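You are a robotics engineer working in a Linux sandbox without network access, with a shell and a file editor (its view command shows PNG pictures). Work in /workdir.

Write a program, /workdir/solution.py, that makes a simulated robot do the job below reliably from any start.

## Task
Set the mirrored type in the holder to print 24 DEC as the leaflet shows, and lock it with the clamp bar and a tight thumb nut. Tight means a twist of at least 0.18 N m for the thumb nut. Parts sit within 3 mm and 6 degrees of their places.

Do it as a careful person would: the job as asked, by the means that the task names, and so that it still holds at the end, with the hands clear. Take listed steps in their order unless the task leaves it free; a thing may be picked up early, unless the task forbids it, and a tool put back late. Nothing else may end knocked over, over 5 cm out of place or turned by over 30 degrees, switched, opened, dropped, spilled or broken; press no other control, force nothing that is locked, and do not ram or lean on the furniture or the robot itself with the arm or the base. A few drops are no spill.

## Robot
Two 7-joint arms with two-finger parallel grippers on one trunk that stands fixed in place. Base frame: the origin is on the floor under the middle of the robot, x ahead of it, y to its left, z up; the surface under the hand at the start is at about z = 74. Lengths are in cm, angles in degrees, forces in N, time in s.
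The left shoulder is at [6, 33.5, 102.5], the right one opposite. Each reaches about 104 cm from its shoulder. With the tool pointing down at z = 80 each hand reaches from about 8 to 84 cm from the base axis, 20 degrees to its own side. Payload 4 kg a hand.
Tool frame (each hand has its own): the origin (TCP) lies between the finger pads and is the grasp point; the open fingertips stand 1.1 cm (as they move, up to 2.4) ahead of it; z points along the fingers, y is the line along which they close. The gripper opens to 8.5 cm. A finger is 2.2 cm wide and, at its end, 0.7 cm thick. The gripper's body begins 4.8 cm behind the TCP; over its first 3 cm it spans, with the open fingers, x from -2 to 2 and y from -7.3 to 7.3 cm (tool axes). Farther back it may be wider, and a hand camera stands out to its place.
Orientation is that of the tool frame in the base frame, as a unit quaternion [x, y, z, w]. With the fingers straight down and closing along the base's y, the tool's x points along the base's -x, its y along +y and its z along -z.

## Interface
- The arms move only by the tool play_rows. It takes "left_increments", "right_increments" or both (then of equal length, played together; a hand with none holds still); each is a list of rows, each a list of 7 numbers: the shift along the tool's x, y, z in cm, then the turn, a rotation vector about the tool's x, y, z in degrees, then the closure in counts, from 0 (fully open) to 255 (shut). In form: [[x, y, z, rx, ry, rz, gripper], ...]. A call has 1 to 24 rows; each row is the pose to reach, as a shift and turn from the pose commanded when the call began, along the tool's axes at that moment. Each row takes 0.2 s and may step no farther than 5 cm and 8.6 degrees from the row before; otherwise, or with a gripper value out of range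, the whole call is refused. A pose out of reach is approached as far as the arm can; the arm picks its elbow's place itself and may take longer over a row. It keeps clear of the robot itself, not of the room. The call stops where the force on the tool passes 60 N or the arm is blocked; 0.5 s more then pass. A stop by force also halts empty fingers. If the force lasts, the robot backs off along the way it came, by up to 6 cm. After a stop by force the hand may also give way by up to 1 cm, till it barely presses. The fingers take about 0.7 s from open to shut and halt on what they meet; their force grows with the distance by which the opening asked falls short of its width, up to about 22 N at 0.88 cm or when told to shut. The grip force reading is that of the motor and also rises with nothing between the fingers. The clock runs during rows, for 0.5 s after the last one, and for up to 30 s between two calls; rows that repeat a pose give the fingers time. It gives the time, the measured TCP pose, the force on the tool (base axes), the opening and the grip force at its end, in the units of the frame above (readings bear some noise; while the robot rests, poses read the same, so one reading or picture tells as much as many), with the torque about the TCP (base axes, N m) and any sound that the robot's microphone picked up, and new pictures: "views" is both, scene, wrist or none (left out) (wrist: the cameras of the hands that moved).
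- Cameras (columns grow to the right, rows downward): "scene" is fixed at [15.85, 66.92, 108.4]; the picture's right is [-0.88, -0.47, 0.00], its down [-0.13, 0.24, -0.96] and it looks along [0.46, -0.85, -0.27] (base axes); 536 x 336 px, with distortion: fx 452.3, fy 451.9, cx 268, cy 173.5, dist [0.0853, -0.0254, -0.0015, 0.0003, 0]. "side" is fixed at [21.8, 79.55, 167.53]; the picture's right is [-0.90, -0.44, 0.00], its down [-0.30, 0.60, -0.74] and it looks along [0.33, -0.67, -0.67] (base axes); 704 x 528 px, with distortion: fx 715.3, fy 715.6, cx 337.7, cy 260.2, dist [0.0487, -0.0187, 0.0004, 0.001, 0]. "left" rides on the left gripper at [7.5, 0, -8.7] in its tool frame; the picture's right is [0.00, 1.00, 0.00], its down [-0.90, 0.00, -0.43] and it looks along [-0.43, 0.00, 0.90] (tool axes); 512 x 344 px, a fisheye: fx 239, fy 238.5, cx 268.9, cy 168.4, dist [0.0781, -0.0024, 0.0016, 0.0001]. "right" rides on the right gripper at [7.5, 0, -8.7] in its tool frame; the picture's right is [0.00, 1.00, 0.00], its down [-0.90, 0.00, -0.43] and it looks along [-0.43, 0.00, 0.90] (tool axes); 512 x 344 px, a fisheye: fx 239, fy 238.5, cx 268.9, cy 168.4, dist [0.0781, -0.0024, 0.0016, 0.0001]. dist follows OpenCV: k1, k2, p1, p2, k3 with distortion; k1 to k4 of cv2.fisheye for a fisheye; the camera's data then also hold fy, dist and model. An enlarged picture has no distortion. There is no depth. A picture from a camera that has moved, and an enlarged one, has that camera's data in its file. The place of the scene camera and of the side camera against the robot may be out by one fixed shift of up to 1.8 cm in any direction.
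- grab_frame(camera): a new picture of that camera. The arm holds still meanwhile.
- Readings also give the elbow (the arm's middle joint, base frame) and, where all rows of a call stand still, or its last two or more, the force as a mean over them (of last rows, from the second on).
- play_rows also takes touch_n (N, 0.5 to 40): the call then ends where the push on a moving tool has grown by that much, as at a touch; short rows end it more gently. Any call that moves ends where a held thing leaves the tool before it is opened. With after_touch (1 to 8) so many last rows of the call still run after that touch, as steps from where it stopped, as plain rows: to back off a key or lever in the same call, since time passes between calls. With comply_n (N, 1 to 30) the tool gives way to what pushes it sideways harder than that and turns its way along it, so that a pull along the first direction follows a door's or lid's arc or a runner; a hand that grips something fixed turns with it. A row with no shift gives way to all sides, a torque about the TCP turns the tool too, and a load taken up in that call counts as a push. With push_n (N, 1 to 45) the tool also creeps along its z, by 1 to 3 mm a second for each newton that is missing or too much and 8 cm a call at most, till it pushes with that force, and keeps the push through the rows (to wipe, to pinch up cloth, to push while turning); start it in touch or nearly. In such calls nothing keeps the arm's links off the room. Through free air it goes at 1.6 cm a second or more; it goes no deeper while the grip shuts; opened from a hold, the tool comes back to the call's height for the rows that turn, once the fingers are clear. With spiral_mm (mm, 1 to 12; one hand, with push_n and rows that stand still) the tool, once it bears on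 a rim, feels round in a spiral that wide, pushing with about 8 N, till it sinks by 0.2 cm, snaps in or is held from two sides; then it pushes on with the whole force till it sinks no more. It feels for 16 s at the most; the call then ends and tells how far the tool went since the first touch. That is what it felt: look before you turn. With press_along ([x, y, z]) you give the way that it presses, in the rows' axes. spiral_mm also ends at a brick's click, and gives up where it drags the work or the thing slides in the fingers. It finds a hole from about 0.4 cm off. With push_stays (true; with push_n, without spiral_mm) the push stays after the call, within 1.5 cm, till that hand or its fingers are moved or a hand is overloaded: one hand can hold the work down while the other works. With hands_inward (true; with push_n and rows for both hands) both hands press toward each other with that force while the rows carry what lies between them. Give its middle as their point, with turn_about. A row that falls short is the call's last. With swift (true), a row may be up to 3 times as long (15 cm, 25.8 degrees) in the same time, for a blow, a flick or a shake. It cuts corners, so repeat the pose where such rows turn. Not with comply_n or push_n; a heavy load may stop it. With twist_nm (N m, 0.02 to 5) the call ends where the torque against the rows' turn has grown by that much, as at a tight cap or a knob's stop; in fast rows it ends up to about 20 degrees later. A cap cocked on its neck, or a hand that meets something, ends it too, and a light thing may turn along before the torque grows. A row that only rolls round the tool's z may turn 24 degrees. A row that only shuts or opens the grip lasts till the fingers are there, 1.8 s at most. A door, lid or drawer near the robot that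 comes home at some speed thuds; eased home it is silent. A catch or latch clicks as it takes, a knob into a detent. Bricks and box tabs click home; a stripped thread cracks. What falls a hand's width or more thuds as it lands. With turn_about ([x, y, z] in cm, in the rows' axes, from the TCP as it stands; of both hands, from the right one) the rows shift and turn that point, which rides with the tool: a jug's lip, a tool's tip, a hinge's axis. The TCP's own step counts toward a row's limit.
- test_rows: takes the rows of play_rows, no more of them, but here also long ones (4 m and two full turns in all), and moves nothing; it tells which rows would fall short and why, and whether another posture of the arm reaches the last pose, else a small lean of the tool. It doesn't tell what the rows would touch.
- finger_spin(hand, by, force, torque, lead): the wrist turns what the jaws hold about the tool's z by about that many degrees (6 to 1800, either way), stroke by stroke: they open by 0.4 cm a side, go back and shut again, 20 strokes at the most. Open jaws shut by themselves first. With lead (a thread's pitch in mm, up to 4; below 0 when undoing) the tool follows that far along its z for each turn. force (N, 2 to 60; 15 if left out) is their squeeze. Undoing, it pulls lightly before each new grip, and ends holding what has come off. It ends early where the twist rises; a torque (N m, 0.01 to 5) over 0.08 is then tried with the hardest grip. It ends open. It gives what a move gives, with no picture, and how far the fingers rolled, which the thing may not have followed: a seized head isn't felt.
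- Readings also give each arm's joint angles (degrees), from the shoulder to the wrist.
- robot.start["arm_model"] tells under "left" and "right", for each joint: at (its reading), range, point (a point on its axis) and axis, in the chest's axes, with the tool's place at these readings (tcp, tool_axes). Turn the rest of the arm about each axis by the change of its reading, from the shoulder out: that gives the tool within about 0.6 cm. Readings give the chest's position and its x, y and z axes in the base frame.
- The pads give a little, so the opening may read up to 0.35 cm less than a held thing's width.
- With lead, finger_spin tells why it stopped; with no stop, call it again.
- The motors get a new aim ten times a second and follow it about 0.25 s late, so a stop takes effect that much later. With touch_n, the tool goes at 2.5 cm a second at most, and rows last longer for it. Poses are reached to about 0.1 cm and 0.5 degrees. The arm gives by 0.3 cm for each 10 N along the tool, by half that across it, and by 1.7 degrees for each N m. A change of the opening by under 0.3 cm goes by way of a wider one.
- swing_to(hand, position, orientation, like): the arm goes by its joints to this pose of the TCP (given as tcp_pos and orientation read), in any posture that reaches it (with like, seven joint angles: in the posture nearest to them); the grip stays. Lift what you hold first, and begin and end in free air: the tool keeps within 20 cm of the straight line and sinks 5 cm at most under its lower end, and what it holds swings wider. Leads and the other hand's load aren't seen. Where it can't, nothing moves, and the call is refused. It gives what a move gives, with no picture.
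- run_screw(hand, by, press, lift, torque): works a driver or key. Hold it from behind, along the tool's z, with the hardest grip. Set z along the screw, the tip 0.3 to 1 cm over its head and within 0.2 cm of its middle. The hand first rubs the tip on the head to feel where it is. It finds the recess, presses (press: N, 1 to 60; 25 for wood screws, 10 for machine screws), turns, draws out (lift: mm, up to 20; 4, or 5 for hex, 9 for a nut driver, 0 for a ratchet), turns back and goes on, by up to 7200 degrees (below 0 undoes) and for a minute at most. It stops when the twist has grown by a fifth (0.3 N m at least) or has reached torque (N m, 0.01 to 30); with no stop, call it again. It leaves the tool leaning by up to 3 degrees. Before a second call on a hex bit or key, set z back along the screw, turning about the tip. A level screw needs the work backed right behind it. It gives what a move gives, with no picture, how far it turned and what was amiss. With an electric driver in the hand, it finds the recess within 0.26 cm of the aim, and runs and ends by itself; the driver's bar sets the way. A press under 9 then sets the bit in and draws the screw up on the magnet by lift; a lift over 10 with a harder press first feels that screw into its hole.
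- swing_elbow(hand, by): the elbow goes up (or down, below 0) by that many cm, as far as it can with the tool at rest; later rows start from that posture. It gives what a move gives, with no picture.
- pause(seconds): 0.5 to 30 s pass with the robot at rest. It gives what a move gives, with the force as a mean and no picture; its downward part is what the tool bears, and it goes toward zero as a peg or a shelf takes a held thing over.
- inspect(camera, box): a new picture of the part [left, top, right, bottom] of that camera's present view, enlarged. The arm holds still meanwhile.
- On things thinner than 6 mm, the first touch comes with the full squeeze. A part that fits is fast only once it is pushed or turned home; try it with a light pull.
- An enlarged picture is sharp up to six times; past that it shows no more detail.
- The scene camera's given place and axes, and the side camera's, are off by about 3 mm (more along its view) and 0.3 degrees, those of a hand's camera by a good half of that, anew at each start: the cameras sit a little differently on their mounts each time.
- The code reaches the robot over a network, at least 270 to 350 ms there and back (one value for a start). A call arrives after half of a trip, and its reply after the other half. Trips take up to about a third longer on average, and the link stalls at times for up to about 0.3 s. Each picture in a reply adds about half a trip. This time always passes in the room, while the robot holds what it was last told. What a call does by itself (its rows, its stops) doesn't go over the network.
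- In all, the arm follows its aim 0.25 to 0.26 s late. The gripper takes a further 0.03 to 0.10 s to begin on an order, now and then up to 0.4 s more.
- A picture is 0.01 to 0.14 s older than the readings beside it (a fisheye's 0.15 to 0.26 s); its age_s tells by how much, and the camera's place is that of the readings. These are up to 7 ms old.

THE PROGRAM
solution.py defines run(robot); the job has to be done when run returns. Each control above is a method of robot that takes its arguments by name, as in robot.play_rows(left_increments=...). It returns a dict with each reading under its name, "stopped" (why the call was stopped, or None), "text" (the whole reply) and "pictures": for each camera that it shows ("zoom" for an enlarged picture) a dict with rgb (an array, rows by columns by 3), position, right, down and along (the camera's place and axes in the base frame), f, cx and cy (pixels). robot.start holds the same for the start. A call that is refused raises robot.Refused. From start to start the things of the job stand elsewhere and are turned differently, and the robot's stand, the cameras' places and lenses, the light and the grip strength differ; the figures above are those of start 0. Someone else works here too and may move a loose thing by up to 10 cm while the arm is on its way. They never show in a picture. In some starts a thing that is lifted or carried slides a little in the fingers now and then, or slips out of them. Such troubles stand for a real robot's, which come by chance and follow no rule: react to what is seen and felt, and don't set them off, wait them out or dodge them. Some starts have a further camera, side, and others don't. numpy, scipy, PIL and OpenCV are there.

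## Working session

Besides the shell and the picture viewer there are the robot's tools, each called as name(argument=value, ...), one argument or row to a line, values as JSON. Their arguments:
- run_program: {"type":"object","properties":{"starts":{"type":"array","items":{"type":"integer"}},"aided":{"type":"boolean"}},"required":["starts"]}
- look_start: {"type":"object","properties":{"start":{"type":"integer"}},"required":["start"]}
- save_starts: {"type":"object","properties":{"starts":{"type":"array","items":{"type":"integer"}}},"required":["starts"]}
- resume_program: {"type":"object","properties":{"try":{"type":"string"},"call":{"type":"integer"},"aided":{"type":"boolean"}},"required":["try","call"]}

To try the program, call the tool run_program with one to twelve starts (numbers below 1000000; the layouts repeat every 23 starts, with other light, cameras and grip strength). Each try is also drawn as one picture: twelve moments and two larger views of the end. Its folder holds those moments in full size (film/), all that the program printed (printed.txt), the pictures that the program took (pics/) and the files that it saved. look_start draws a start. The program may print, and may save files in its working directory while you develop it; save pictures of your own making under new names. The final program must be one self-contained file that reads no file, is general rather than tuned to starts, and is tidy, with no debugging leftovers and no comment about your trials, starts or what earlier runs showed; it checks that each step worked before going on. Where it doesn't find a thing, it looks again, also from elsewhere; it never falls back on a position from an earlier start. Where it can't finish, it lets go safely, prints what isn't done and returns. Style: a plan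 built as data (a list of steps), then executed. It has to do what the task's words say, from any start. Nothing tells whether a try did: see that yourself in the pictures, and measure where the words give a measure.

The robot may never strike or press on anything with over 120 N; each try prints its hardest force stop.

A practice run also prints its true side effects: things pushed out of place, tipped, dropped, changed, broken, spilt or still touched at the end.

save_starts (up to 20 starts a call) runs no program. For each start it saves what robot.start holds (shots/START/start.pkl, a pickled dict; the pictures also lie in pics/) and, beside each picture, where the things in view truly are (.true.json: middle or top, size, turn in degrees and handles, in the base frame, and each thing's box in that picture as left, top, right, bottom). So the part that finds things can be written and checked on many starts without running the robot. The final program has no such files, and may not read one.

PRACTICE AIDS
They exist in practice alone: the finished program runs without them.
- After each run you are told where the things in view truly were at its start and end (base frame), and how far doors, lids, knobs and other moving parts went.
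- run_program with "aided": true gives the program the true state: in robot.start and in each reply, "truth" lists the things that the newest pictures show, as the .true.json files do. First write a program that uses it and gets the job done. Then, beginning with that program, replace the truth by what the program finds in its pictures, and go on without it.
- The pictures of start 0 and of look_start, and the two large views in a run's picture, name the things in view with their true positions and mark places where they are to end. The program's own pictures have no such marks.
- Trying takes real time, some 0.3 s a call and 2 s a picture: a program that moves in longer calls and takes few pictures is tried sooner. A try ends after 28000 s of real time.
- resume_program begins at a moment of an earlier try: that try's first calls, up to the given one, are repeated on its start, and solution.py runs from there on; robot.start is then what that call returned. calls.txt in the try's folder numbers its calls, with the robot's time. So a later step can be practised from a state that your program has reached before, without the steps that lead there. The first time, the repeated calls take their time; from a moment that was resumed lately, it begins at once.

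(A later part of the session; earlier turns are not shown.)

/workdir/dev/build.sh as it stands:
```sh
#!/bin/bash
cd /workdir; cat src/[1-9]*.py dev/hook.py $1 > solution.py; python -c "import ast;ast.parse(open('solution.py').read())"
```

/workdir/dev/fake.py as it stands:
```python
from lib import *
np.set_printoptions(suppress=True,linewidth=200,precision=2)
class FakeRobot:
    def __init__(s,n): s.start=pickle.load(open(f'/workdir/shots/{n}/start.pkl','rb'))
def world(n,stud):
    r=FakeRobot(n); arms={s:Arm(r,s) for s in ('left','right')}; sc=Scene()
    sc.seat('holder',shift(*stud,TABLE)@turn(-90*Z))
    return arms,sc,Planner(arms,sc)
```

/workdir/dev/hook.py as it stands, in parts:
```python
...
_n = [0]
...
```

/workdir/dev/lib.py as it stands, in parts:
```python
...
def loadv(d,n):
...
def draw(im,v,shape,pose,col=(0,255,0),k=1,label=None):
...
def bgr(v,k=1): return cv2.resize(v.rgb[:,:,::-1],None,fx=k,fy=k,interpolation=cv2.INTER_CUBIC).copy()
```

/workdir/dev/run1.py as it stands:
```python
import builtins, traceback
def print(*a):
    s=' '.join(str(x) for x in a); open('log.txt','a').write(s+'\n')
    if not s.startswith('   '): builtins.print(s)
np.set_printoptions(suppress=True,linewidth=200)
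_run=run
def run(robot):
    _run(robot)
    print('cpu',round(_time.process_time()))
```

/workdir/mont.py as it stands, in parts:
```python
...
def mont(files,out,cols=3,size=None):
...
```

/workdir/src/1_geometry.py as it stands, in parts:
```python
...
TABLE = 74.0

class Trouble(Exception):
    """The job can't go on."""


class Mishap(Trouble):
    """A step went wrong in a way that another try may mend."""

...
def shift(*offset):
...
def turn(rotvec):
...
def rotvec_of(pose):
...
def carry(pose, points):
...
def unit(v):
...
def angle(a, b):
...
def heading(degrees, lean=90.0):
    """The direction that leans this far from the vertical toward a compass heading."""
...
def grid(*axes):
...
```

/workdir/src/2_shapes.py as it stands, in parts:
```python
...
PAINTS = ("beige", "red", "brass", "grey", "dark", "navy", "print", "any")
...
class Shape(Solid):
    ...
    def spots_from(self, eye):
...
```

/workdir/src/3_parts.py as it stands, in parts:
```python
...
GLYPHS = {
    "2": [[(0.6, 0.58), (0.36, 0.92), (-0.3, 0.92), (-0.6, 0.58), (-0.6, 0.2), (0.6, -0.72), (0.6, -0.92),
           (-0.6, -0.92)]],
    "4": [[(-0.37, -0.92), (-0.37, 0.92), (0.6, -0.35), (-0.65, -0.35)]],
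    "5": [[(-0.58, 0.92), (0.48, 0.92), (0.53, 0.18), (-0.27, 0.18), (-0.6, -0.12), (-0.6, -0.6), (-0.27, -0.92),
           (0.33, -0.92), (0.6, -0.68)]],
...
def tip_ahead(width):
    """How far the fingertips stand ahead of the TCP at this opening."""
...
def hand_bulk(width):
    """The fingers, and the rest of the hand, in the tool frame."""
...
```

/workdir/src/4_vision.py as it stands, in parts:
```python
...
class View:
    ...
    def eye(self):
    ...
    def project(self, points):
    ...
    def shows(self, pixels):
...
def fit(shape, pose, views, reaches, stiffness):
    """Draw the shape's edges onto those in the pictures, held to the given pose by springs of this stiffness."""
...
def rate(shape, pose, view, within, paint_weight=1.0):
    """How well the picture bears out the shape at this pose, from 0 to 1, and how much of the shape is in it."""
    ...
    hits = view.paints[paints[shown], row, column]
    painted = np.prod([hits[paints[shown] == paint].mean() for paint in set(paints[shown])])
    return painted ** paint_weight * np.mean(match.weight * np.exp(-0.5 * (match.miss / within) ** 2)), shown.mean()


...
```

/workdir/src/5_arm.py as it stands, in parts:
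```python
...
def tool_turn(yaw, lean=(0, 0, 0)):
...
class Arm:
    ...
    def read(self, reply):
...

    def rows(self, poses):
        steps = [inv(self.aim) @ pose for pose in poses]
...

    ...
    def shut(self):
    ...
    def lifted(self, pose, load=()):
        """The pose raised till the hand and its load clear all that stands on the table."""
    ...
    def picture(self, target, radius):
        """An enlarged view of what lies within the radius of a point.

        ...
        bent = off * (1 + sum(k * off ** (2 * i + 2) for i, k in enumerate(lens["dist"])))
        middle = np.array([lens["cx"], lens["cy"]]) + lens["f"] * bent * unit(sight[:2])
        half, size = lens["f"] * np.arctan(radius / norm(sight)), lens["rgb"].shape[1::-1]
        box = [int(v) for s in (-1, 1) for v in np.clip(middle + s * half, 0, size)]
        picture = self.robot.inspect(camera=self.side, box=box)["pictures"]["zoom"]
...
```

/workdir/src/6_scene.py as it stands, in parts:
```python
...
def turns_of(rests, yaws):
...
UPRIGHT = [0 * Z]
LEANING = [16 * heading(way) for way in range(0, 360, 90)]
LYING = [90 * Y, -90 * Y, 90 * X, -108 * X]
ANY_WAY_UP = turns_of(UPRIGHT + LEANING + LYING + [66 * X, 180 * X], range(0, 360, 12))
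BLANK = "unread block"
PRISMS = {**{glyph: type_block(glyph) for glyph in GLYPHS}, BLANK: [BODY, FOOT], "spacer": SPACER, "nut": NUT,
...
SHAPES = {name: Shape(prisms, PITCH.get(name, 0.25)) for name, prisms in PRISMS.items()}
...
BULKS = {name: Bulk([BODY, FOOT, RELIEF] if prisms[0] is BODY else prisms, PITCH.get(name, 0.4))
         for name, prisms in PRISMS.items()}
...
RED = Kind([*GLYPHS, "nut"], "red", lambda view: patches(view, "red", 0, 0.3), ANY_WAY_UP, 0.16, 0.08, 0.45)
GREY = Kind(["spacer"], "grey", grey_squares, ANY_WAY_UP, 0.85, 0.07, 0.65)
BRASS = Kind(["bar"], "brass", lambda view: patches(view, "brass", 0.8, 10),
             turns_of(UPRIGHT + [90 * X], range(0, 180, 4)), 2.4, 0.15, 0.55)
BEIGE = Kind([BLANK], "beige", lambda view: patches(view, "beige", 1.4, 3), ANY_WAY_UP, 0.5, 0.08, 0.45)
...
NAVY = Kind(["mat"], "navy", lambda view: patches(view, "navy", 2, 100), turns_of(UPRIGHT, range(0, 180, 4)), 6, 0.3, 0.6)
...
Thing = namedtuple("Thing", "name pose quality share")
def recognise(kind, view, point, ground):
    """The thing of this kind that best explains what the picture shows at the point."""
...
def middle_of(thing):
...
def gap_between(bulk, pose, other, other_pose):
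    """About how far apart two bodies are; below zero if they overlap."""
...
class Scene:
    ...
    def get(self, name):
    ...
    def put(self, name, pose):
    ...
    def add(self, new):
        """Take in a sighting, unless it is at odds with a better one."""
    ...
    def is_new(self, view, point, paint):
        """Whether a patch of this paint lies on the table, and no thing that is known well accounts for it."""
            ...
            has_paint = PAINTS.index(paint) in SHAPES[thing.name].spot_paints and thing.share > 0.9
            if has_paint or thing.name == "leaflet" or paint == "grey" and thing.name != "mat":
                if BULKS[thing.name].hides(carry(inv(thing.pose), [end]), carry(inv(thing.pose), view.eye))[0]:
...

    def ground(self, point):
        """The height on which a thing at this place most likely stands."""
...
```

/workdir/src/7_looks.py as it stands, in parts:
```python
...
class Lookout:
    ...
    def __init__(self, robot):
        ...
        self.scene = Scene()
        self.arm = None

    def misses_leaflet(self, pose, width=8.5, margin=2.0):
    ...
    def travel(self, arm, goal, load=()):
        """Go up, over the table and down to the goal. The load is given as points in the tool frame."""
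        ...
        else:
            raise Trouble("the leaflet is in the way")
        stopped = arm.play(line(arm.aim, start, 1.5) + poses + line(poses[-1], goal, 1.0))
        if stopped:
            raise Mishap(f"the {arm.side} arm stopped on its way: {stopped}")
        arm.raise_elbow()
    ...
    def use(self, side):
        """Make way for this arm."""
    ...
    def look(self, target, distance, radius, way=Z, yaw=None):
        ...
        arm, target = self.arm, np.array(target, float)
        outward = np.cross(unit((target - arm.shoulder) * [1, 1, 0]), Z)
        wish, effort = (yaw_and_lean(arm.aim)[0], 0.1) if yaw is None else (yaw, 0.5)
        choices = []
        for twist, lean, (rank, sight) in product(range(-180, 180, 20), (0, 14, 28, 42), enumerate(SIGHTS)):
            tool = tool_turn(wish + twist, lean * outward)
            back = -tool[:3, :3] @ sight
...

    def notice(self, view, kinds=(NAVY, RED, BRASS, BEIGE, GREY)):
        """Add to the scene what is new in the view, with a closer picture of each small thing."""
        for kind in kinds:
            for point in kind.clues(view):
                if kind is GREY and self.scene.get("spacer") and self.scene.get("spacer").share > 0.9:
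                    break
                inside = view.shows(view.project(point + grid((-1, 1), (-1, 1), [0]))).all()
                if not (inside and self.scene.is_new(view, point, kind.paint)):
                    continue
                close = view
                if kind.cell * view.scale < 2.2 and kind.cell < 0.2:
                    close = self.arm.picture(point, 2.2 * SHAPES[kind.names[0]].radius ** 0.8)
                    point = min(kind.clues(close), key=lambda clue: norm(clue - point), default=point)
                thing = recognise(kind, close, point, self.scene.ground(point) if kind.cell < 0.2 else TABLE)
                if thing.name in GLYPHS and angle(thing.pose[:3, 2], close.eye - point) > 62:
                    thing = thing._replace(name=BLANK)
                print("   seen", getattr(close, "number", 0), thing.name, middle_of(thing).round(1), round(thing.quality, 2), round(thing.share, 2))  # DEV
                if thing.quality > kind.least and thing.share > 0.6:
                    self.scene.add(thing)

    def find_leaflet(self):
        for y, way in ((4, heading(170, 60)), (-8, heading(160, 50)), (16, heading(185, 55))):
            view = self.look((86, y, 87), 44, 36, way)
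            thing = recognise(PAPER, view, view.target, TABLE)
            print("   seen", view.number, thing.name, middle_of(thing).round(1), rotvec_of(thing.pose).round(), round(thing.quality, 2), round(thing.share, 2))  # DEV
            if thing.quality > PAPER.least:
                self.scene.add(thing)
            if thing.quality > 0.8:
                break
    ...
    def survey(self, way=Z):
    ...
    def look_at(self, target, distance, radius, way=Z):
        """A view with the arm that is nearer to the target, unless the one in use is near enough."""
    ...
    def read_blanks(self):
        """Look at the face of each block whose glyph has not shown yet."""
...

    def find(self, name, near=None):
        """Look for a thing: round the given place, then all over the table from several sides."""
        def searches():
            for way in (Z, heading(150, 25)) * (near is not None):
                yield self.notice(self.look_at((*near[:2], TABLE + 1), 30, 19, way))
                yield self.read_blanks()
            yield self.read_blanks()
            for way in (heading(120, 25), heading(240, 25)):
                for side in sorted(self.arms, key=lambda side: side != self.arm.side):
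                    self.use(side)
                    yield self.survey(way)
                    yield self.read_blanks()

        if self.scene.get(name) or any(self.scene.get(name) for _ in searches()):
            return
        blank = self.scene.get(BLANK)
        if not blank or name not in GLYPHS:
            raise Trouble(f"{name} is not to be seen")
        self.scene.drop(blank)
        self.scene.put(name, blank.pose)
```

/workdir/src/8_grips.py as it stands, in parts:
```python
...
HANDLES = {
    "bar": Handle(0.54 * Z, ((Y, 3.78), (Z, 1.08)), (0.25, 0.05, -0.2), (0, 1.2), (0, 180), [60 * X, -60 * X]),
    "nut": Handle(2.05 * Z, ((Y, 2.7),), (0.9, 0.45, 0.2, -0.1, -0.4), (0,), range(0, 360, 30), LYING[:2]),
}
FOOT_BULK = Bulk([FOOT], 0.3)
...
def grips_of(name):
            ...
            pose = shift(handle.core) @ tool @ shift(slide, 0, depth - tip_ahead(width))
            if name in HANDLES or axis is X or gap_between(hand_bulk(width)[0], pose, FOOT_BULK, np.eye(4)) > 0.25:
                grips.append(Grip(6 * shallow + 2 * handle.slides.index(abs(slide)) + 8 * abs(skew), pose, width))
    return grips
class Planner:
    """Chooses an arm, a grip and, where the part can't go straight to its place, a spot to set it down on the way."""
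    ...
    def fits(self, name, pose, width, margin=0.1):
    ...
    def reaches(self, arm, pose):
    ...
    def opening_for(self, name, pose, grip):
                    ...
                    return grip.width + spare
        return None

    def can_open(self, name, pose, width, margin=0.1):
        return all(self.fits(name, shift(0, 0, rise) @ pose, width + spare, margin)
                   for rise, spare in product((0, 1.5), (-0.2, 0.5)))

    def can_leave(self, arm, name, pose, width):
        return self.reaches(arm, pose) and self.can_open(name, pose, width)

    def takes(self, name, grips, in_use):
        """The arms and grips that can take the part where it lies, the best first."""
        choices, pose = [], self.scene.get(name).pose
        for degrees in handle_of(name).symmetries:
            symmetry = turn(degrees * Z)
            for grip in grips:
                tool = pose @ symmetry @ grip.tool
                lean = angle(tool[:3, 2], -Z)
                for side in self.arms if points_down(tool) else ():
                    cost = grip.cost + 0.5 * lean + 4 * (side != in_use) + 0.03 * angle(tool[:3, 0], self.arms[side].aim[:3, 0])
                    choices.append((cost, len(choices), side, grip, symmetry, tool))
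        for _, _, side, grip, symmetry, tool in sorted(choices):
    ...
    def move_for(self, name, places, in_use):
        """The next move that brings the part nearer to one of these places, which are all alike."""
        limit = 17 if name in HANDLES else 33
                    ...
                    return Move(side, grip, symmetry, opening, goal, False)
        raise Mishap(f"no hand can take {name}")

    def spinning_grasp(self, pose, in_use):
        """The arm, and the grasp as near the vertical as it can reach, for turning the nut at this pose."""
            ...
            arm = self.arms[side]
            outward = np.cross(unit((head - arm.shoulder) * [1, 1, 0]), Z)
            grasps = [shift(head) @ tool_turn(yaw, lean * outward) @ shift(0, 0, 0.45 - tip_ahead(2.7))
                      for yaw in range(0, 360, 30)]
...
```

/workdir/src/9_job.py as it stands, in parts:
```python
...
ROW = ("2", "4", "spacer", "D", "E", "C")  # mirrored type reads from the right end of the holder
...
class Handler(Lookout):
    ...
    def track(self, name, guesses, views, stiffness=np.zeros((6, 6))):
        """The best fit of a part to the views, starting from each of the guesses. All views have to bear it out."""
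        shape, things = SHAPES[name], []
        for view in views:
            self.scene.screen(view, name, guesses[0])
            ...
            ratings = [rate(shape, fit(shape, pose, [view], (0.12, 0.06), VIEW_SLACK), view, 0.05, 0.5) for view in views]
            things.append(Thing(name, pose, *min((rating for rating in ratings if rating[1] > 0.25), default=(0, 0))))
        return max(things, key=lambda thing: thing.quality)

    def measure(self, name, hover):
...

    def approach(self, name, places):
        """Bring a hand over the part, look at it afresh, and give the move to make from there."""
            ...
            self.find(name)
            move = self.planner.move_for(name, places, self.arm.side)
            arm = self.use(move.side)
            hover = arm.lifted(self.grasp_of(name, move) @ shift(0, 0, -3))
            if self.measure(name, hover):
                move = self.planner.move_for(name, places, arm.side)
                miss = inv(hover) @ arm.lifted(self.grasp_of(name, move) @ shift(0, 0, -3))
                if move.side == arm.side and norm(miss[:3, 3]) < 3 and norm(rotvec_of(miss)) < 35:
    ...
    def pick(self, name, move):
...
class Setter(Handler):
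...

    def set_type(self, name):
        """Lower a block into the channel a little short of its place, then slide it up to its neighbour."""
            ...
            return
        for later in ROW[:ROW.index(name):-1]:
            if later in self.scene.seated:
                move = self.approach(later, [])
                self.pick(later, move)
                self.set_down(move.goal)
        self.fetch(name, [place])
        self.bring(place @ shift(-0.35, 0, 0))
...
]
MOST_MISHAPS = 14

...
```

```bash
cd /workdir/dev; cat > t18.py <<'EOF'
from fake import *
d='018_start9'
v=loadv(d,64); p=min(RED.clues(v),key=lambda c:norm(c-v.target)); t=recognise(RED,v,p,74.6); print(t.name,middle_of(t),t.quality)
views=[loadv(d,65),loadv(d,67)]; ims=[]
sh=SHAPES['2']
for deg in (0,180):
    pose=fit(sh,t.pose@turn(deg*Z),views,REACHES,np.zeros((6,6)))
    for w in views:
        q=fit(sh,pose,[w],(.12,.06),VIEW_SLACK)
        sp,pa=sh.spots_from(carry(inv(q),w.eye)); px=w.project(carry(q,sp)).round().astype(int)
        print(deg,carry(pose,sh.middle),np.round(rate(sh,q,w,.05,.5),2),np.round(rate(sh,q,w,.05,0),2),[(PAINTS[k],(pa==k).sum(),w.paints[k,px[pa==k,1],px[pa==k,0]].mean().round(2)) for k in set(pa)])
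        im=bgr(w,1); draw(im,w,sh,q,k=1); ims.append(im)
mont(ims,'../tmp/a.png',4,400)
EOF
python t18.py
```

```text
2 [61.91 -8.63 75.74] 0.829040816938922
0 [62.   -8.66 75.73] [0.57 1.  ] [0.76 1.  ] [('beige', np.int64(59), np.float32(1.0)), ('red', np.int64(5), np.float32(0.56))]
0 [62.   -8.66 75.73] [0.91 1.  ] [0.92 1.  ] [('beige', np.int64(114), np.float32(0.97))]
180 [62.56 -8.37 75.74] [0.65 1.  ] [0.68 1.  ] [('beige', np.int64(59), np.float32(0.92)), ('red', np.int64(5), np.float32(1.0))]
180 [62.56 -8.37 75.74] [0.66 1.  ] [0.73 1.  ] [('beige', np.int64(114), np.float32(0.83))]
```

View /workdir/tmp/a.png

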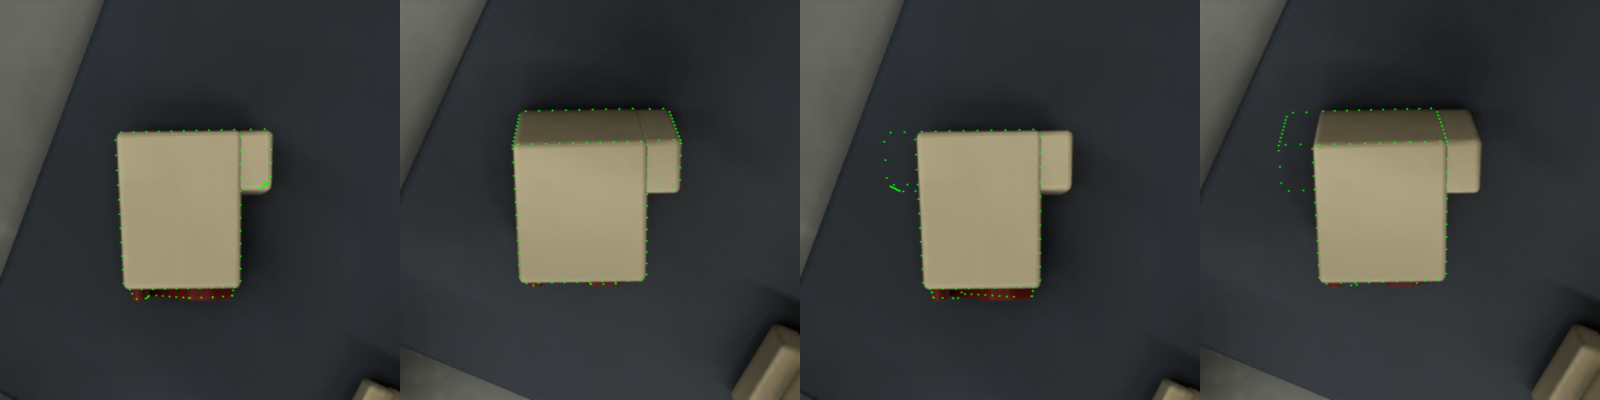

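```bash
cd /workdir; python - <<'EOF'
def sub(path, old, new):
    s=open(path).read()
    assert s.count(old)==1, (path, old, s.count(old))
    open(path,'w').write(s.replace(old,new))
sub('src/4_vision.py','''    painted = np.prod([hits[paints[shown] == paint].mean() for paint in set(paints[shown])])
''','''    painted = np.prod([np.r_[hits[paints[shown] == paint], 1, 1].mean() for paint in set(paints[shown])])
''')
sub('src/9_job.py','''        shape, things = SHAPES[name], []
''','''        shape, fits = SHAPES[name], []
''')
sub('src/9_job.py','''            things.append(Thing(name, pose, *min((rating for rating in ratings if rating[1] > 0.25), default=(0, 0))))
        return max(things, key=lambda thing: thing.quality)
''','''            ratings = [(quality, share) for quality, share in ratings if share > 0.25] or [(0, 0)]
            fits.append((np.mean(ratings, 0)[0], len(fits), Thing(name, pose, *min(ratings))))
        return max(fits)[2]
''')
sub('src/5_arm.py','''        middle = np.array([lens["cx"], lens["cy"]]) + lens["f"] * bent * unit(sight[:2])
        half, size = lens["f"] * np.arctan(radius / norm(sight)), lens["rgb"].shape[1::-1]
''','''        half, size = max(lens["f"] * np.arctan(radius / norm(sight)), 12), lens["rgb"].shape[1::-1]
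        middle = np.clip([lens["cx"], lens["cy"]] + lens["f"] * bent * unit(sight[:2]), 0, size)
''')
sub('src/6_scene.py','''paint == "grey" and thing.name != "mat":''','''paint == "grey" and thing.name not in ("mat", "holder"):''')
EOF
cd dev; cat > t19.py <<'EOF'
from fake import *
import re,os
ims=[]
for d,ns in (('018_start9',(140,144,145,9,10,22)),('017_start0',(8,9,10,11)),('017_start5',(8,9,10,11)),('018_start4',(149,164,186,231,244,300))):
  for n in ns:
    v=loadv(d,n); im=bgr(v)
    if v.p['radius']<15: continue
    for p in GREY.clues(v):
        cv2.circle(im,tuple(v.project(p).astype(int)),14,(0,0,255),2)
    ims.append(im)
mont(ims,'../tmp/a.png',5,320)
v=loadv('018_start9',140)
arms,sc,pl=world(9,(61.7,12.5))
for p in GREY.clues(v):
    t=recognise(GREY,v,p,sc.ground(p)); print(p,middle_of(t),t.quality,rotvec_of(t.pose),v.scale)
EOF
python t19.py
```

```text
[59.1  13.38 75.4 ] [58.84 12.89 77.06] 0.5983405316362022 [ -20.66    2.49 -166.88] 11.912984946021218
```

View /workdir/tmp/a.png

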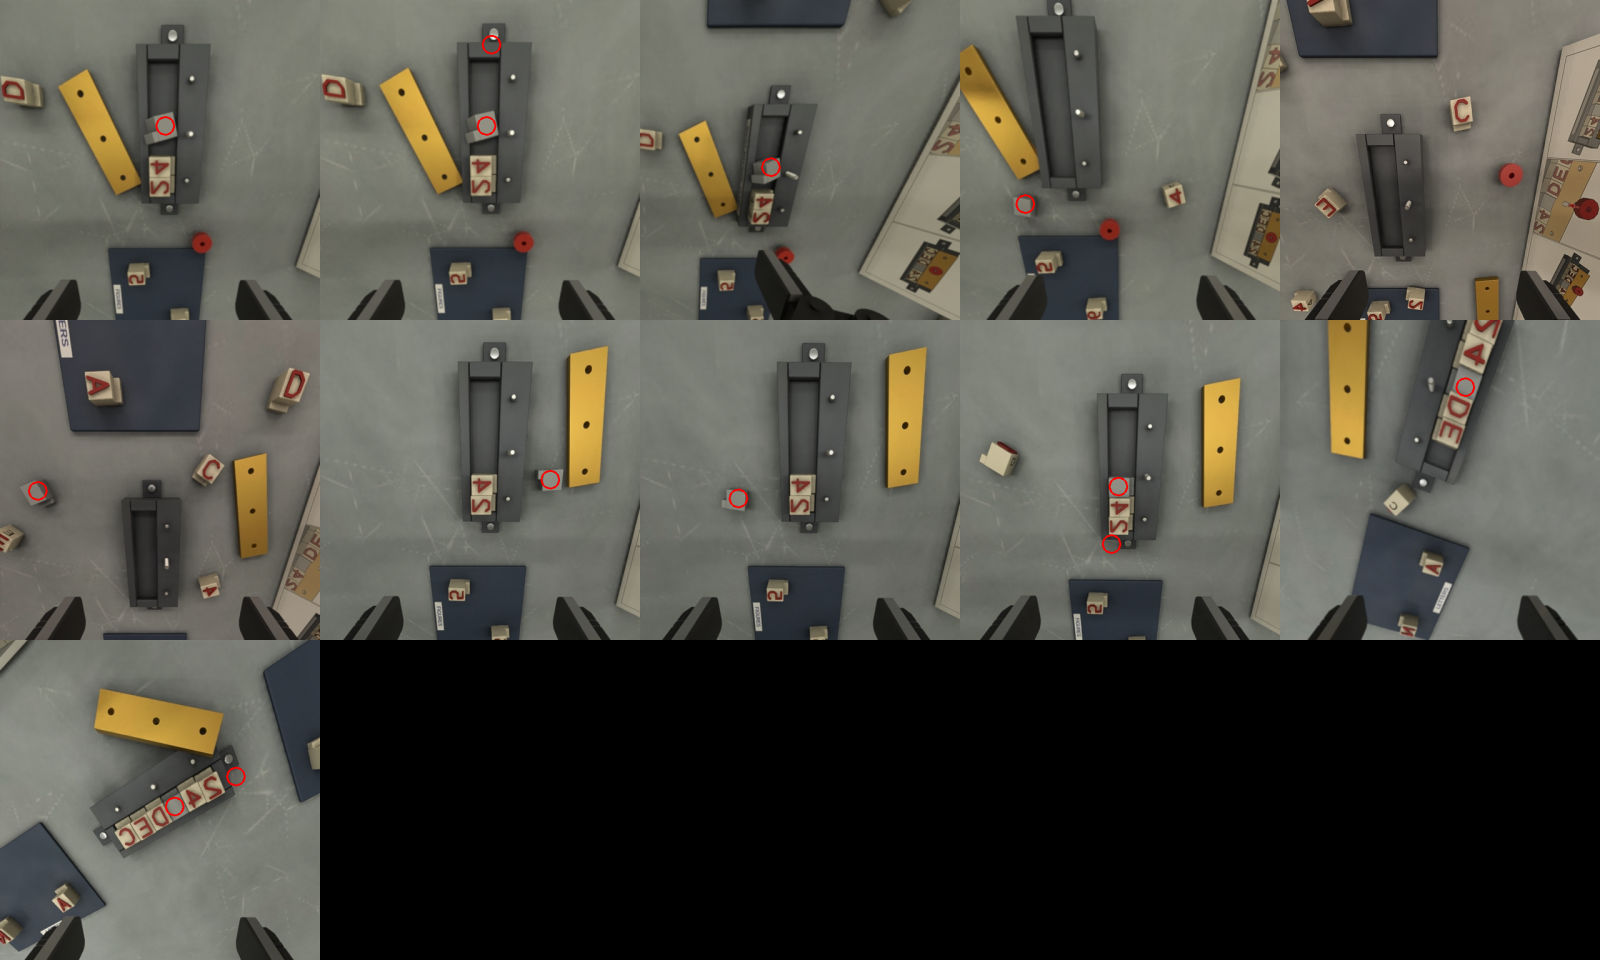

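```bash
cd /workdir; python - <<'EOF'
def sub(path, old, new):
    s=open(path).read()
    assert s.count(old)==1, (path, old, s.count(old))
    open(path,'w').write(s.replace(old,new))
# denser turns on the holder
sub('src/6_scene.py','''ANY_WAY_UP = turns_of(UPRIGHT + LEANING + LYING + [66 * X, 180 * X], range(0, 360, 12))
''','''RESTING = turns_of(UPRIGHT + LEANING + LYING + [66 * X, 180 * X], range(0, 360, 12))
WEDGED = turns_of([tilt * heading(way) for tilt in (28, 50, 72, 110, 135) for way in range(0, 360, 45)], range(0, 360, 12))
''')
s=open('src/6_scene.py').read().replace('ANY_WAY_UP','RESTING'); open('src/6_scene.py','w').write(s)
s=open('src/7_looks.py').read()
a=s.index('    def notice'); b=s.index('    def find_leaflet')
s=s[:a]+'''    def notice(self, view, kinds=(NAVY, RED, BRASS, BEIGE, GREY)):
        """Add to the scene what is new in the view."""
        for kind in kinds:
            for point in kind.clues(view):
                spacer = self.scene.get("spacer")
                if kind is GREY and spacer and spacer.quality * spacer.share > 0.78:
                    break
                inside = view.shows(view.project(point + grid((-1, 1), (-1, 1), [0]))).all()
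                if inside and self.scene.is_new(view, point, kind.paint):
                    thing = self.examine(kind, view, point) if kind.cell < 0.2 else recognise(kind, view, point, TABLE)
                    print("   seen", _n[0], thing.name, middle_of(thing).round(1), round(thing.quality, 2), round(thing.share, 2))  # DEV
                    if thing.quality > kind.least and thing.share > 0.6:
                        self.scene.add(thing)

    def examine(self, kind, view, point):
        """The part at a point, from a closer picture if need be. By the holder, a part can lie at any tilt."""
        if kind.cell * view.scale < 2.2:
            view = self.arm.picture(point, 2.2 * SHAPES[kind.names[0]].radius ** 0.8)
            point = min(kind.clues(view), key=lambda clue: norm(clue - point), default=point)
        ground = self.scene.ground(point)
        thing = recognise(kind, view, point, ground)
        if kind.turns is RESTING and thing.quality < 0.72 and self.scene.is_by_holder(point):
            wedged = recognise(kind._replace(turns=WEDGED), view, point, ground)
            thing = wedged if wedged.quality > thing.quality + 0.05 else thing
        unread = thing.name in GLYPHS and angle(thing.pose[:3, 2], view.eye - point) > 62
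        return thing._replace(name=BLANK) if unread else thing

'''+s[b:]
a=s.index('    def find(self')
s=s[:a]+'''    def find(self, name, near=None):
        """Look for a thing: round the given place, then all over the table from several sides.

        A lying block whose glyph can't be read is taken for the one sought, to be checked once it stands.
        """
        def searches():
            for way in (Z, heading(150, 25)) * (near is not None):
                yield self.notice(self.look_at((*near[:2], TABLE + 1), 30, 19, way))
            yield
            for way in (heading(120, 25), heading(240, 25), Z):
                for side in sorted(self.arms, key=lambda side: side != self.arm.side):
                    self.use(side)
                    yield self.survey(way)

        if self.scene.get(name):
            return
        for _ in searches():
            if not self.scene.get(name):
                self.read_blanks()
            blank = self.scene.get(BLANK)
            if not self.scene.get(name) and name in GLYPHS and blank and blank.pose[2, 2] < 0.7:
                self.scene.put(name, blank.pose)
            if self.scene.get(name):
                return
        raise Trouble(f"{name} is not to be seen")
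'''
open('src/7_looks.py','w').write(s)
sub('src/6_scene.py','''    def ground(self, point):''','''    def is_by_holder(self, point):
        holder = self.get("holder")
        return BULKS["holder"].gaps(carry(inv(holder.pose), [point])).min() < 2.5

    def ground(self, point):''')
# skewed grips on thin parts
sub('src/8_grips.py','''            if name in HANDLES or axis is X or gap_between(hand_bulk(width)[0], pose, FOOT_BULK, np.eye(4)) > 0.25:
''','''            if name in HANDLES:
                sound = not skew or depth >= 0.2
            else:
                sound = axis is X or gap_between(hand_bulk(width)[0], pose, FOOT_BULK, np.eye(4)) > 0.25
            if sound:
''')
sub('src/8_grips.py','''        raise Mishap(f"no hand can take {name}")

''','''        return None

    def drag_for(self, name):
        """The arm, the pose of its shut fingers on top of the part, and the shift that gives the part the most room."""
        thing, bulk = self.scene.get(name), BULKS[name]

        def room(offset):
            gaps = np.array([gap_between(bulk, shift(t * offset) @ thing.pose, BULKS[other.name], other.pose)
                             for other in self.scene.things if other is not thing for t in (0.25, 0.6, 1)])
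            return np.minimum(gaps, 3).sum() + 10 * np.minimum(gaps, 0).sum()

        offset = max((3.5 * heading(way) for way in range(0, 360, 15)), key=room)
        top = np.r_[middle_of(thing)[:2], carry(thing.pose, bulk.hull)[:, 2].max()]
        for lean, yaw, arm in product((0, 10, 20), range(0, 360, 20), self.arms.values()):
            pose = shift(top) @ tool_turn(yaw, lean * arm.outward(top)) @ shift(0, 0, -tip_ahead(0))
            if all(self.reaches(arm, tool) and self.fits(name, tool, 0) for tool in (pose, shift(offset) @ pose)):
                return arm.side, pose, offset
        raise Mishap(f"no hand gets at {name}")

''')
sub('src/8_grips.py','''places, which are all alike."""''','''places, which are all alike; or None."""''')
sub('src/8_grips.py','''            outward = np.cross(unit((head - arm.shoulder) * [1, 1, 0]), Z)
''','')
sub('src/8_grips.py','tool_turn(yaw, lean * outward) @ shift(0, 0, 0.45','tool_turn(yaw, lean * arm.outward(head)) @ shift(0, 0, 0.45')
sub('src/7_looks.py','''        outward = np.cross(unit((target - arm.shoulder) * [1, 1, 0]), Z)
''','')
sub('src/7_looks.py','lean * outward)','lean * arm.outward(target))')
sub('src/5_arm.py','''    def rows(self, poses):''','''    def outward(self, point):
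        """The axis about which the tool leans to reach farther toward a point."""
        return np.cross(unit((point - self.shoulder) * [1, 1, 0]), Z)

    def rows(self, poses):''')
sub('src/9_job.py','''            move = self.planner.move_for(name, places, self.arm.side)
            arm = self.use(move.side)
''','''            move = self.plan(name, places)
            arm = self.use(move.side)
''')
sub('src/9_job.py','''                move = self.planner.move_for(name, places, arm.side)
''','''                move = self.plan(name, places)
''')
sub('src/9_job.py','''    def approach(self, name, places):''','''    def plan(self, name, places):
        """The next move for the part. A part that no grip suits is dragged into the open, to be looked at anew."""
        move = self.planner.move_for(name, places, self.arm.side)
        if move:
            return move
        side, pose, offset = self.planner.drag_for(name)
        arm = self.use(side)
        self.travel(arm, arm.lifted(pose))
        arm.shut()
        touched = arm.move(shift(0, 0, -0.9) @ pose, 0.25, touch_n=5)
        if touched:
            arm.move(shift(offset) @ arm.aim, 0.3, push_n=14)
        print("   drag", name, offset.round(1), touched, (arm.pose - pose)[:3, 3].round(2), arm.force)  # DEV
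        self.rise()
        raise Mishap(f"{name} had no room for the fingers")

    def approach(self, name, places):''')
# strays
sub('src/9_job.py','''        for later in ROW[:ROW.index(name):-1]:
            if later in self.scene.seated:
                move = self.approach(later, [])
                self.pick(later, move)
                self.set_down(move.goal)
''','''        for other in self.in_the_way(name):
            move = self.approach(other, [])
            self.pick(other, move)
            self.set_down(move.goal)
''')
sub('src/9_job.py','''    def set_type(self, name):''','''    def in_the_way(self, name):
        """The other blocks that lie in the channel at or beyond this block's place, the farthest first."""
        place = inv(self.place_of(name))
        spots = [(*carry(place, middle_of(thing)), thing.name) for thing in self.scene.things
                 if thing.name in (*GLYPHS, "spacer") and thing.name != name]
        end = -END_WALL - PLACES[name][0, 3]
        return [other for x, y, z, other in sorted(spots) if end < x < 1.1 and abs(y) < 2 and z > 0.8]

    def set_type(self, name):''')
s=open('src/9_job.py').read()
a=s.index('MOST_MISHAPS = 14')
s=s[:a]+'''MOST_MISHAPS, MOST_ALIKE = 20, 6


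def run(robot):
    setter, done, mishaps = Setter(robot), set(), []
    step = PLAN[0]

    def remaining():
        """Parts count as done only while they are seen to be in their places."""
        return [step for step in PLAN if not (step.subject in setter.scene.seated if step.subject in PLACES else step in done)]

    while remaining() and len(mishaps) < MOST_MISHAPS and not (mishaps and mishaps.count(mishaps[-1]) >= MOST_ALIKE):
        try:
            if mishaps:
                setter.recover(step.subject)
            while remaining():
                step = remaining()[0]
                step.action(setter, step.subject)
                done.add(step)
        except Exception as error:
            mishaps.append(f"Could not {step.label}: {error}.")
            print(mishaps[-1])
            if not isinstance(error, Mishap): print(traceback.format_exc())  # DEV
    if not remaining():
        print("Done: the type is set and locked.")
        return
    try:
        setter.let_go()
    except Exception as error:
        print(f"While letting go: {error}.")
    print("Not done: " + "; ".join(step.label for step in remaining()) + ".")
'''
open('src/9_job.py','w').write(s)
sub('src/1_geometry.py','''class Trouble(Exception):
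    """The job can't go on."""


class Mishap(Trouble):
''','''class Mishap(Exception):
''')
import glob
for f in glob.glob('src/*.py'):
    s=open(f).read().replace('raise Trouble','raise Mishap'); open(f,'w').write(s)
sub('src/7_looks.py','''        self.arm = None
''','''        self.arm = None
''')
EOF
grep -n "Trouble" src/*.py; sed -n '/def take_bearings/,/def stand_clear/p' src/9_job.py
```

```text
    def take_bearings(self, side):
        """Find the leaflet and the holder, measure the holder with this arm's camera, and look over its side."""
        self.use(side)
        self.look((50, 0.45 * self.arm.shoulder[1], TABLE), 30, 19)
        if not self.scene.get("leaflet"):
            self.find_leaflet()
        if not self.scene.get("holder"):
            self.find_holder()
        self.measure_holder()
        self.survey()

    def recover(self, name):
        """After a mishap: free the hand, and see afresh how things lie round the part and in the holder."""
        self.let_go()
        if name in PLACES:
            spot = middle_of(self.scene.get(name)) if self.scene.get(name) else self.arm.pose[:3, 3]
            self.scene.clear(spot, 8)
            self.notice(self.look_at((*spot[:2], TABLE + 1), 30, 19))
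            for names in (["bar"], ROW):
                if "bar" not in self.scene.seated:
                    self.review(names)
            self.find(name, spot)

    def stand_clear(self, side):
```

```bash
cd /workdir; python - <<'EOF'
def sub(path, old, new):
    s=open(path).read()
    assert s.count(old)==1, (path, old, s.count(old))
    open(path,'w').write(s.replace(old,new))
sub('src/7_looks.py','''        self.arm = None
''','''        self.arm = self.arms["right"]
''')
EOF
cat > dev/run4.py <<'EOF'
# practice only: exercise the drag
_mf=Planner.move_for; _seen=set()
def _none_first(self,name,places,in_use):
    if name in ('bar','2','nut','spacer') and name not in _seen:
        _seen.add(name); return None
    return _mf(self,name,places,in_use)
Planner.move_for=_none_first
EOF
dev/build.sh "dev/run1.py dev/run4.py"
```

```text
(no output)
```

run_program(
  starts=[7,10],
)

```text
start 7: the program ran to its end; ended at 1062 s after 425 calls; force stops 0; side effects: none; picture: runs/019_start7/film.png
truly, at the start (base frame, cm): letter c block middle [47.1, 15.9, 75.5], turned 77.0 degrees; letter d block middle [74.6, 12.2, 75.5], turned 29.0 degrees; letter e block middle [65.5, 9.3, 75.5], turned -14.0 degrees; figure two block middle [74.8, -7.1, 75.5], turned 86.0 degrees; blank spacer middle [64.8, -16.6, 75.8], turned 99.0 degrees; figure four block middle [48.1, -2.0, 75.5], turned 149.0 degrees; clamp bar middle [61.7, 15.3, 74.5], turned 5.0 degrees; thumb nut middle [61.6, -33.0, 75.3], turned 12.0 degrees; figure five block middle [55.3, -16.5, 76.1], turned -87.0 degrees; figure six block middle [61.9, -25.5, 76.1], turned -85.0 degrees; letter n block middle [55.3, 33.5, 76.1], turned -87.0 degrees; letter a block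 middle [55.3, 21.5, 76.1], turned -88.0 degrees; leaflet middle [89.1, 0.4, 87.3], turned -87.0 degrees
truly, at the end (base frame, cm): letter c block middle [58.8, 7.9, 77.1], turned -90.0 degrees; letter d block middle [58.8, 3.5, 77.1], turned -90.0 degrees; letter e block middle [58.8, 5.7, 77.1], turned -90.0 degrees; figure two block middle [58.8, -3.1, 77.1], turned -90.0 degrees; blank spacer middle [58.8, 1.3, 76.8], turned -90.0 degrees; figure four block middle [58.8, -0.9, 77.1], turned -90.0 degrees; clamp bar middle [61.7, 2.5, 77.1], turned -90.0 degrees; thumb nut middle [61.7, 2.5, 79.0], turned 119.0 degrees; letter n block middle [55.3, 33.5, 76.1], turned -87.0 degrees; letter a block middle [55.3, 21.5, 76.1], turned -88.0 degrees; figure six block middle [61.9, -25.5, 76.1], turned -85.0 degrees; figure five block middle [55.3, -16.5, 76.1], turned -87.0 degrees
Could not set the 2 in the holder: 2 had no room for the fingers.
Could not set the spacer in the holder: spacer had no room for the fingers.
Could not lay on the clamp bar: bar had no room for the fingers.
Could not lay on the clamp bar: bar had no room for the fingers.
Could not tighten the thumb nut: nut had no room for the fingers.
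Done: the type is set and locked.
cpu 124

start 10: the program ran to its end; ended at 1062 s after 430 calls; force stops 0; side effects: none; picture: runs/019_start10/film.png
truly, at the start (base frame, cm): letter c block middle [69.7, 29.1, 75.5], turned -83.0 degrees; letter d block middle [73.4, 15.9, 75.5], turned 122.0 degrees; letter e block middle [77.8, 36.7, 75.5], turned -71.0 degrees; figure two block middle [67.8, -28.6, 75.5], turned 168.0 degrees; blank spacer middle [50.5, -18.4, 75.8], turned -8.0 degrees; figure four block middle [45.2, -1.4, 75.5], turned -36.0 degrees; clamp bar middle [70.9, 3.7, 74.5], turned -35.0 degrees; thumb nut middle [67.1, -14.5, 75.3], turned 134.0 degrees; figure five block middle [55.3, -16.5, 76.1], turned -87.0 degrees; figure six block middle [61.9, -25.5, 76.1], turned -85.0 degrees; letter a block middle [55.3, 21.5, 76.1], turned -88.0 degrees; letter n block middle [55.3, 33.5, 76.1], turned -87.0 degrees
truly, at the end (base frame, cm): letter c block middle [58.8, 7.9, 77.1], turned -90.0 degrees; letter d block middle [58.8, 3.5, 77.1], turned -90.0 degrees; letter e block middle [58.8, 5.7, 77.1], turned -90.0 degrees; figure two block middle [58.8, -3.1, 77.1], turned -90.0 degrees; blank spacer middle [58.8, 1.3, 76.8], turned -90.0 degrees; figure four block middle [58.8, -0.9, 77.1], turned -90.0 degrees; clamp bar middle [61.7, 2.5, 77.1], turned 90.0 degrees; thumb nut middle [61.7, 2.5, 79.0], turned -157.0 degrees; letter n block middle [55.3, 33.5, 76.1], turned -87.0 degrees; letter a block middle [55.3, 21.5, 76.1], turned -88.0 degrees; figure six block middle [61.9, -25.5, 76.1], turned -85.0 degrees; figure five block middle [55.3, -16.5, 76.1], turned -87.0 degrees
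Could not set the 2 in the holder: 2 had no room for the fingers.
Could not set the spacer in the holder: spacer had no room for the fingers.
Could not lay on the clamp bar: bar had no room for the fingers.
Could not tighten the thumb nut: nut had no room for the fingers.
Done: the type is set and locked.
cpu 114
```

```bash
cd /workdir; for s in 7 10; do grep -v -e glyph -e settle -e firm -e "seat " runs/019_start$s/log.txt | grep -A4 drag | cut -c1-260; echo; done; grep spin runs/019*/log.txt | cut -c1-200
```

```text
   drag 2 [0.  3.5 0. ] stopped in row 16 (right hand): the force on the tool changed by as much as was asked; the commanded pose now lies on the row's line, as far along as the tool got [0.61 3.27 0.07] [ 1.1 -2.6 15. ]
Could not set the 2 in the holder: 2 had no room for the fingers.
   seen 38 2 [75.1 -3.7 75.5] 0.91 1.0
   seen 39 spacer [63.2 -4.2 77.7] 0.63 1.0
   measure 2 40 [75.22 -3.71 75.48] moved [ 0.07 -0.03 -0.02] [ 0.  0. -0.] q 0.9 1.0
--
   drag spacer [3.5 0.  0. ] stopped in row 15 (right hand): the force on the tool changed by as much as was asked; the commanded pose now lies on the row's line, as far along as the tool got [ 3.55  0.12 -0.08] [-4.   0.3 13.8]
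Could not set the spacer in the holder: spacer had no room for the fingers.
   seen 60 spacer [ 68.4 -16.5  75.2] 0.82 1.0
   measure spacer 63 [ 68.33 -16.49  75.13] moved [-0.07  0.   -0.06] [ 3. -0. -0.] q 0.75 1.0
   pick spacer right final tool [-0.25  0.    3.69] lean 0 cost 2 open 4.4 yaw 99 [ 66.  65. -96.]
--
   drag bar [-3.5  0.   0. ] stopped in row 3 (left hand): the force on the tool changed by as much as was asked; the commanded pose now lies on the row's line, as far along as the tool got [-3.06 -0.12 -0.05] [ 2.  -0.2 14.9]
Could not lay on the clamp bar: bar had no room for the fingers.
   seen 99 bar [58.4 15.2 74.6] 0.97 1.0
   measure bar 104 [58.31 15.22 74.52] moved [-0.06 -0.01 -0.09] [0. 0. 0.] q 0.9 1.0
   drag bar [-3.4 -0.9  0. ] stopped in row 4 (right hand): the force on the tool changed by as much as was asked; the commanded pose now lies on the row's line, as far along as the tool got [-2.84 -0.53  0.03] [ 1.5  2.  13.5]
Could not lay on the clamp bar: bar had no room for the fingers.
   seen 108 A [55.3 21.5 76.1] 0.78 1.0
   seen 109 bar [55.1 14.6 74.6] 0.98 1.0
   measure bar 114 [55.1  14.52 74.53] moved [-0.02 -0.05 -0.07] [ 0. -0.  0.] q 0.97 1.0
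--
   drag nut [-0.  -3.5  0. ] stopped in row 2 (right hand): the force on the tool changed by as much as was asked; the commanded pose now lies on the row's line, as far along as the tool got [ 0.22 -3.25 -0.49] [-0.7  3.8 13.2]
Could not tighten the thumb nut: nut had no room for the fingers.
   seen 121 nut [ 61.7 -36.5  75.4] 0.78 1.0
   seen 122 6 [ 61.9 -25.5  76.1] 0.89 1.0
   measure nut 123 [ 61.7  -36.44  75.32] moved [-0.02  0.04 -0.04] [-0. -1.  0.] q 0.83 1.0

   drag 2 [3.5 0.  0. ] stopped in row 15 (right hand): the force on the tool changed by as much as was asked; the commanded pose now lies on the row's line, as far along as the tool got [3.64 0.06 0.  ] [-3.   0.4 13.4]
Could not set the 2 in the holder: 2 had no room for the fingers.
   seen 45 6 [ 61.9 -25.5  76.1] 0.88 1.0
   seen 46 2 [ 71.4 -28.5  75.5] 0.88 1.0
   seen 47 spacer [59.6 -8.1 75.7] 0.59 1.0
--
   drag spacer [-3.5  0.   0. ] stopped in row 14 (left hand): the force on the tool changed by as much as was asked; the commanded pose now lies on the row's line, as far along as the tool got [-3.7   0.   -1.12] [-0.1 -0.1  0.2]
Could not set the spacer in the holder: spacer had no room for the fingers.
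   seen 64 5 [ 55.3 -16.5  76.1] 0.86 1.0
   seen 65 spacer [ 49.1 -18.5  75.1] 0.84 1.0
   measure spacer 68 [ 49.15 -18.5   75.07] moved [ 0.03  0.01 -0.03] [ 0. -1.  0.] q 0.91 1.0
--
   drag bar [0.  3.5 0. ] stopped in row 3 (left hand): the force on the tool changed by as much as was asked; the commanded pose now lies on the row's line, as far along as the tool got [ 0.29  3.16 -0.08] [ 1.9 -3.1 13. ]
Could not lay on the clamp bar: bar had no room for the fingers.
   seen 116 bar [71.   7.  74.6] 0.97 1.0
   measure bar 121 [71.01  6.98 74.65] moved [ 0.02 -0.03  0.03] [ 1.  1. -0.] q 0.96 1.0
   pick bar left final tool [1.2  0.   2.57] lean 0 cost 2 open 5.779999999999999 yaw 146 [ 69.  71. -13.]
--
   drag nut [3.5 0.  0. ] stopped in row 3 (right hand): the force on the tool changed by as much as was asked; the commanded pose now lies on the row's line, as far along as the tool got [ 3.65  0.05 -0.03] [-5.2  0.3 14.3]
Could not tighten the thumb nut: nut had no room for the fingers.
   seen 128 nut [ 70.5 -14.4  75.4] 0.76 1.0
   measure nut 129 [ 70.43 -14.44  75.27] moved [-0.06 -0.01 -0.09] [-1.  4. -0.] q 0.81 1.0
   pick nut right final tool [0.   0.   3.53] lean 0 cost 0 open 4.7 yaw 89 [  69.   73. -107.]

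runs/019_start10/log.txt:   spin 890.0 6 None [0.04 0.01 8.04]
runs/019_start10/log.txt:   spin 900.0 6 None [ 0.04 -0.03  7.78]
runs/019_start10/log.txt:   spin 399.0 5 the twist at the wrist rose to the torque asked for [ 0.05 -0.02  7.69]
runs/019_start10/log.txt:   spin 1.0 2 the twist at the wrist rose to the torque asked for [ 0.05 -0.03  7.7 ]
runs/019_start7/log.txt:   spin 890.0 6 None [-0.02  0.03  8.03]
runs/019_start7/log.txt:   spin 900.0 6 None [-0.02 -0.04  7.79]
runs/019_start7/log.txt:   spin 398.0 5 the twist at the wrist rose to the torque asked for [-0.01 -0.05  7.55]
runs/019_start7/log.txt:   spin 2.0 2 the twist at the wrist rose to the torque asked for [-0.   -0.03  7.55]
```

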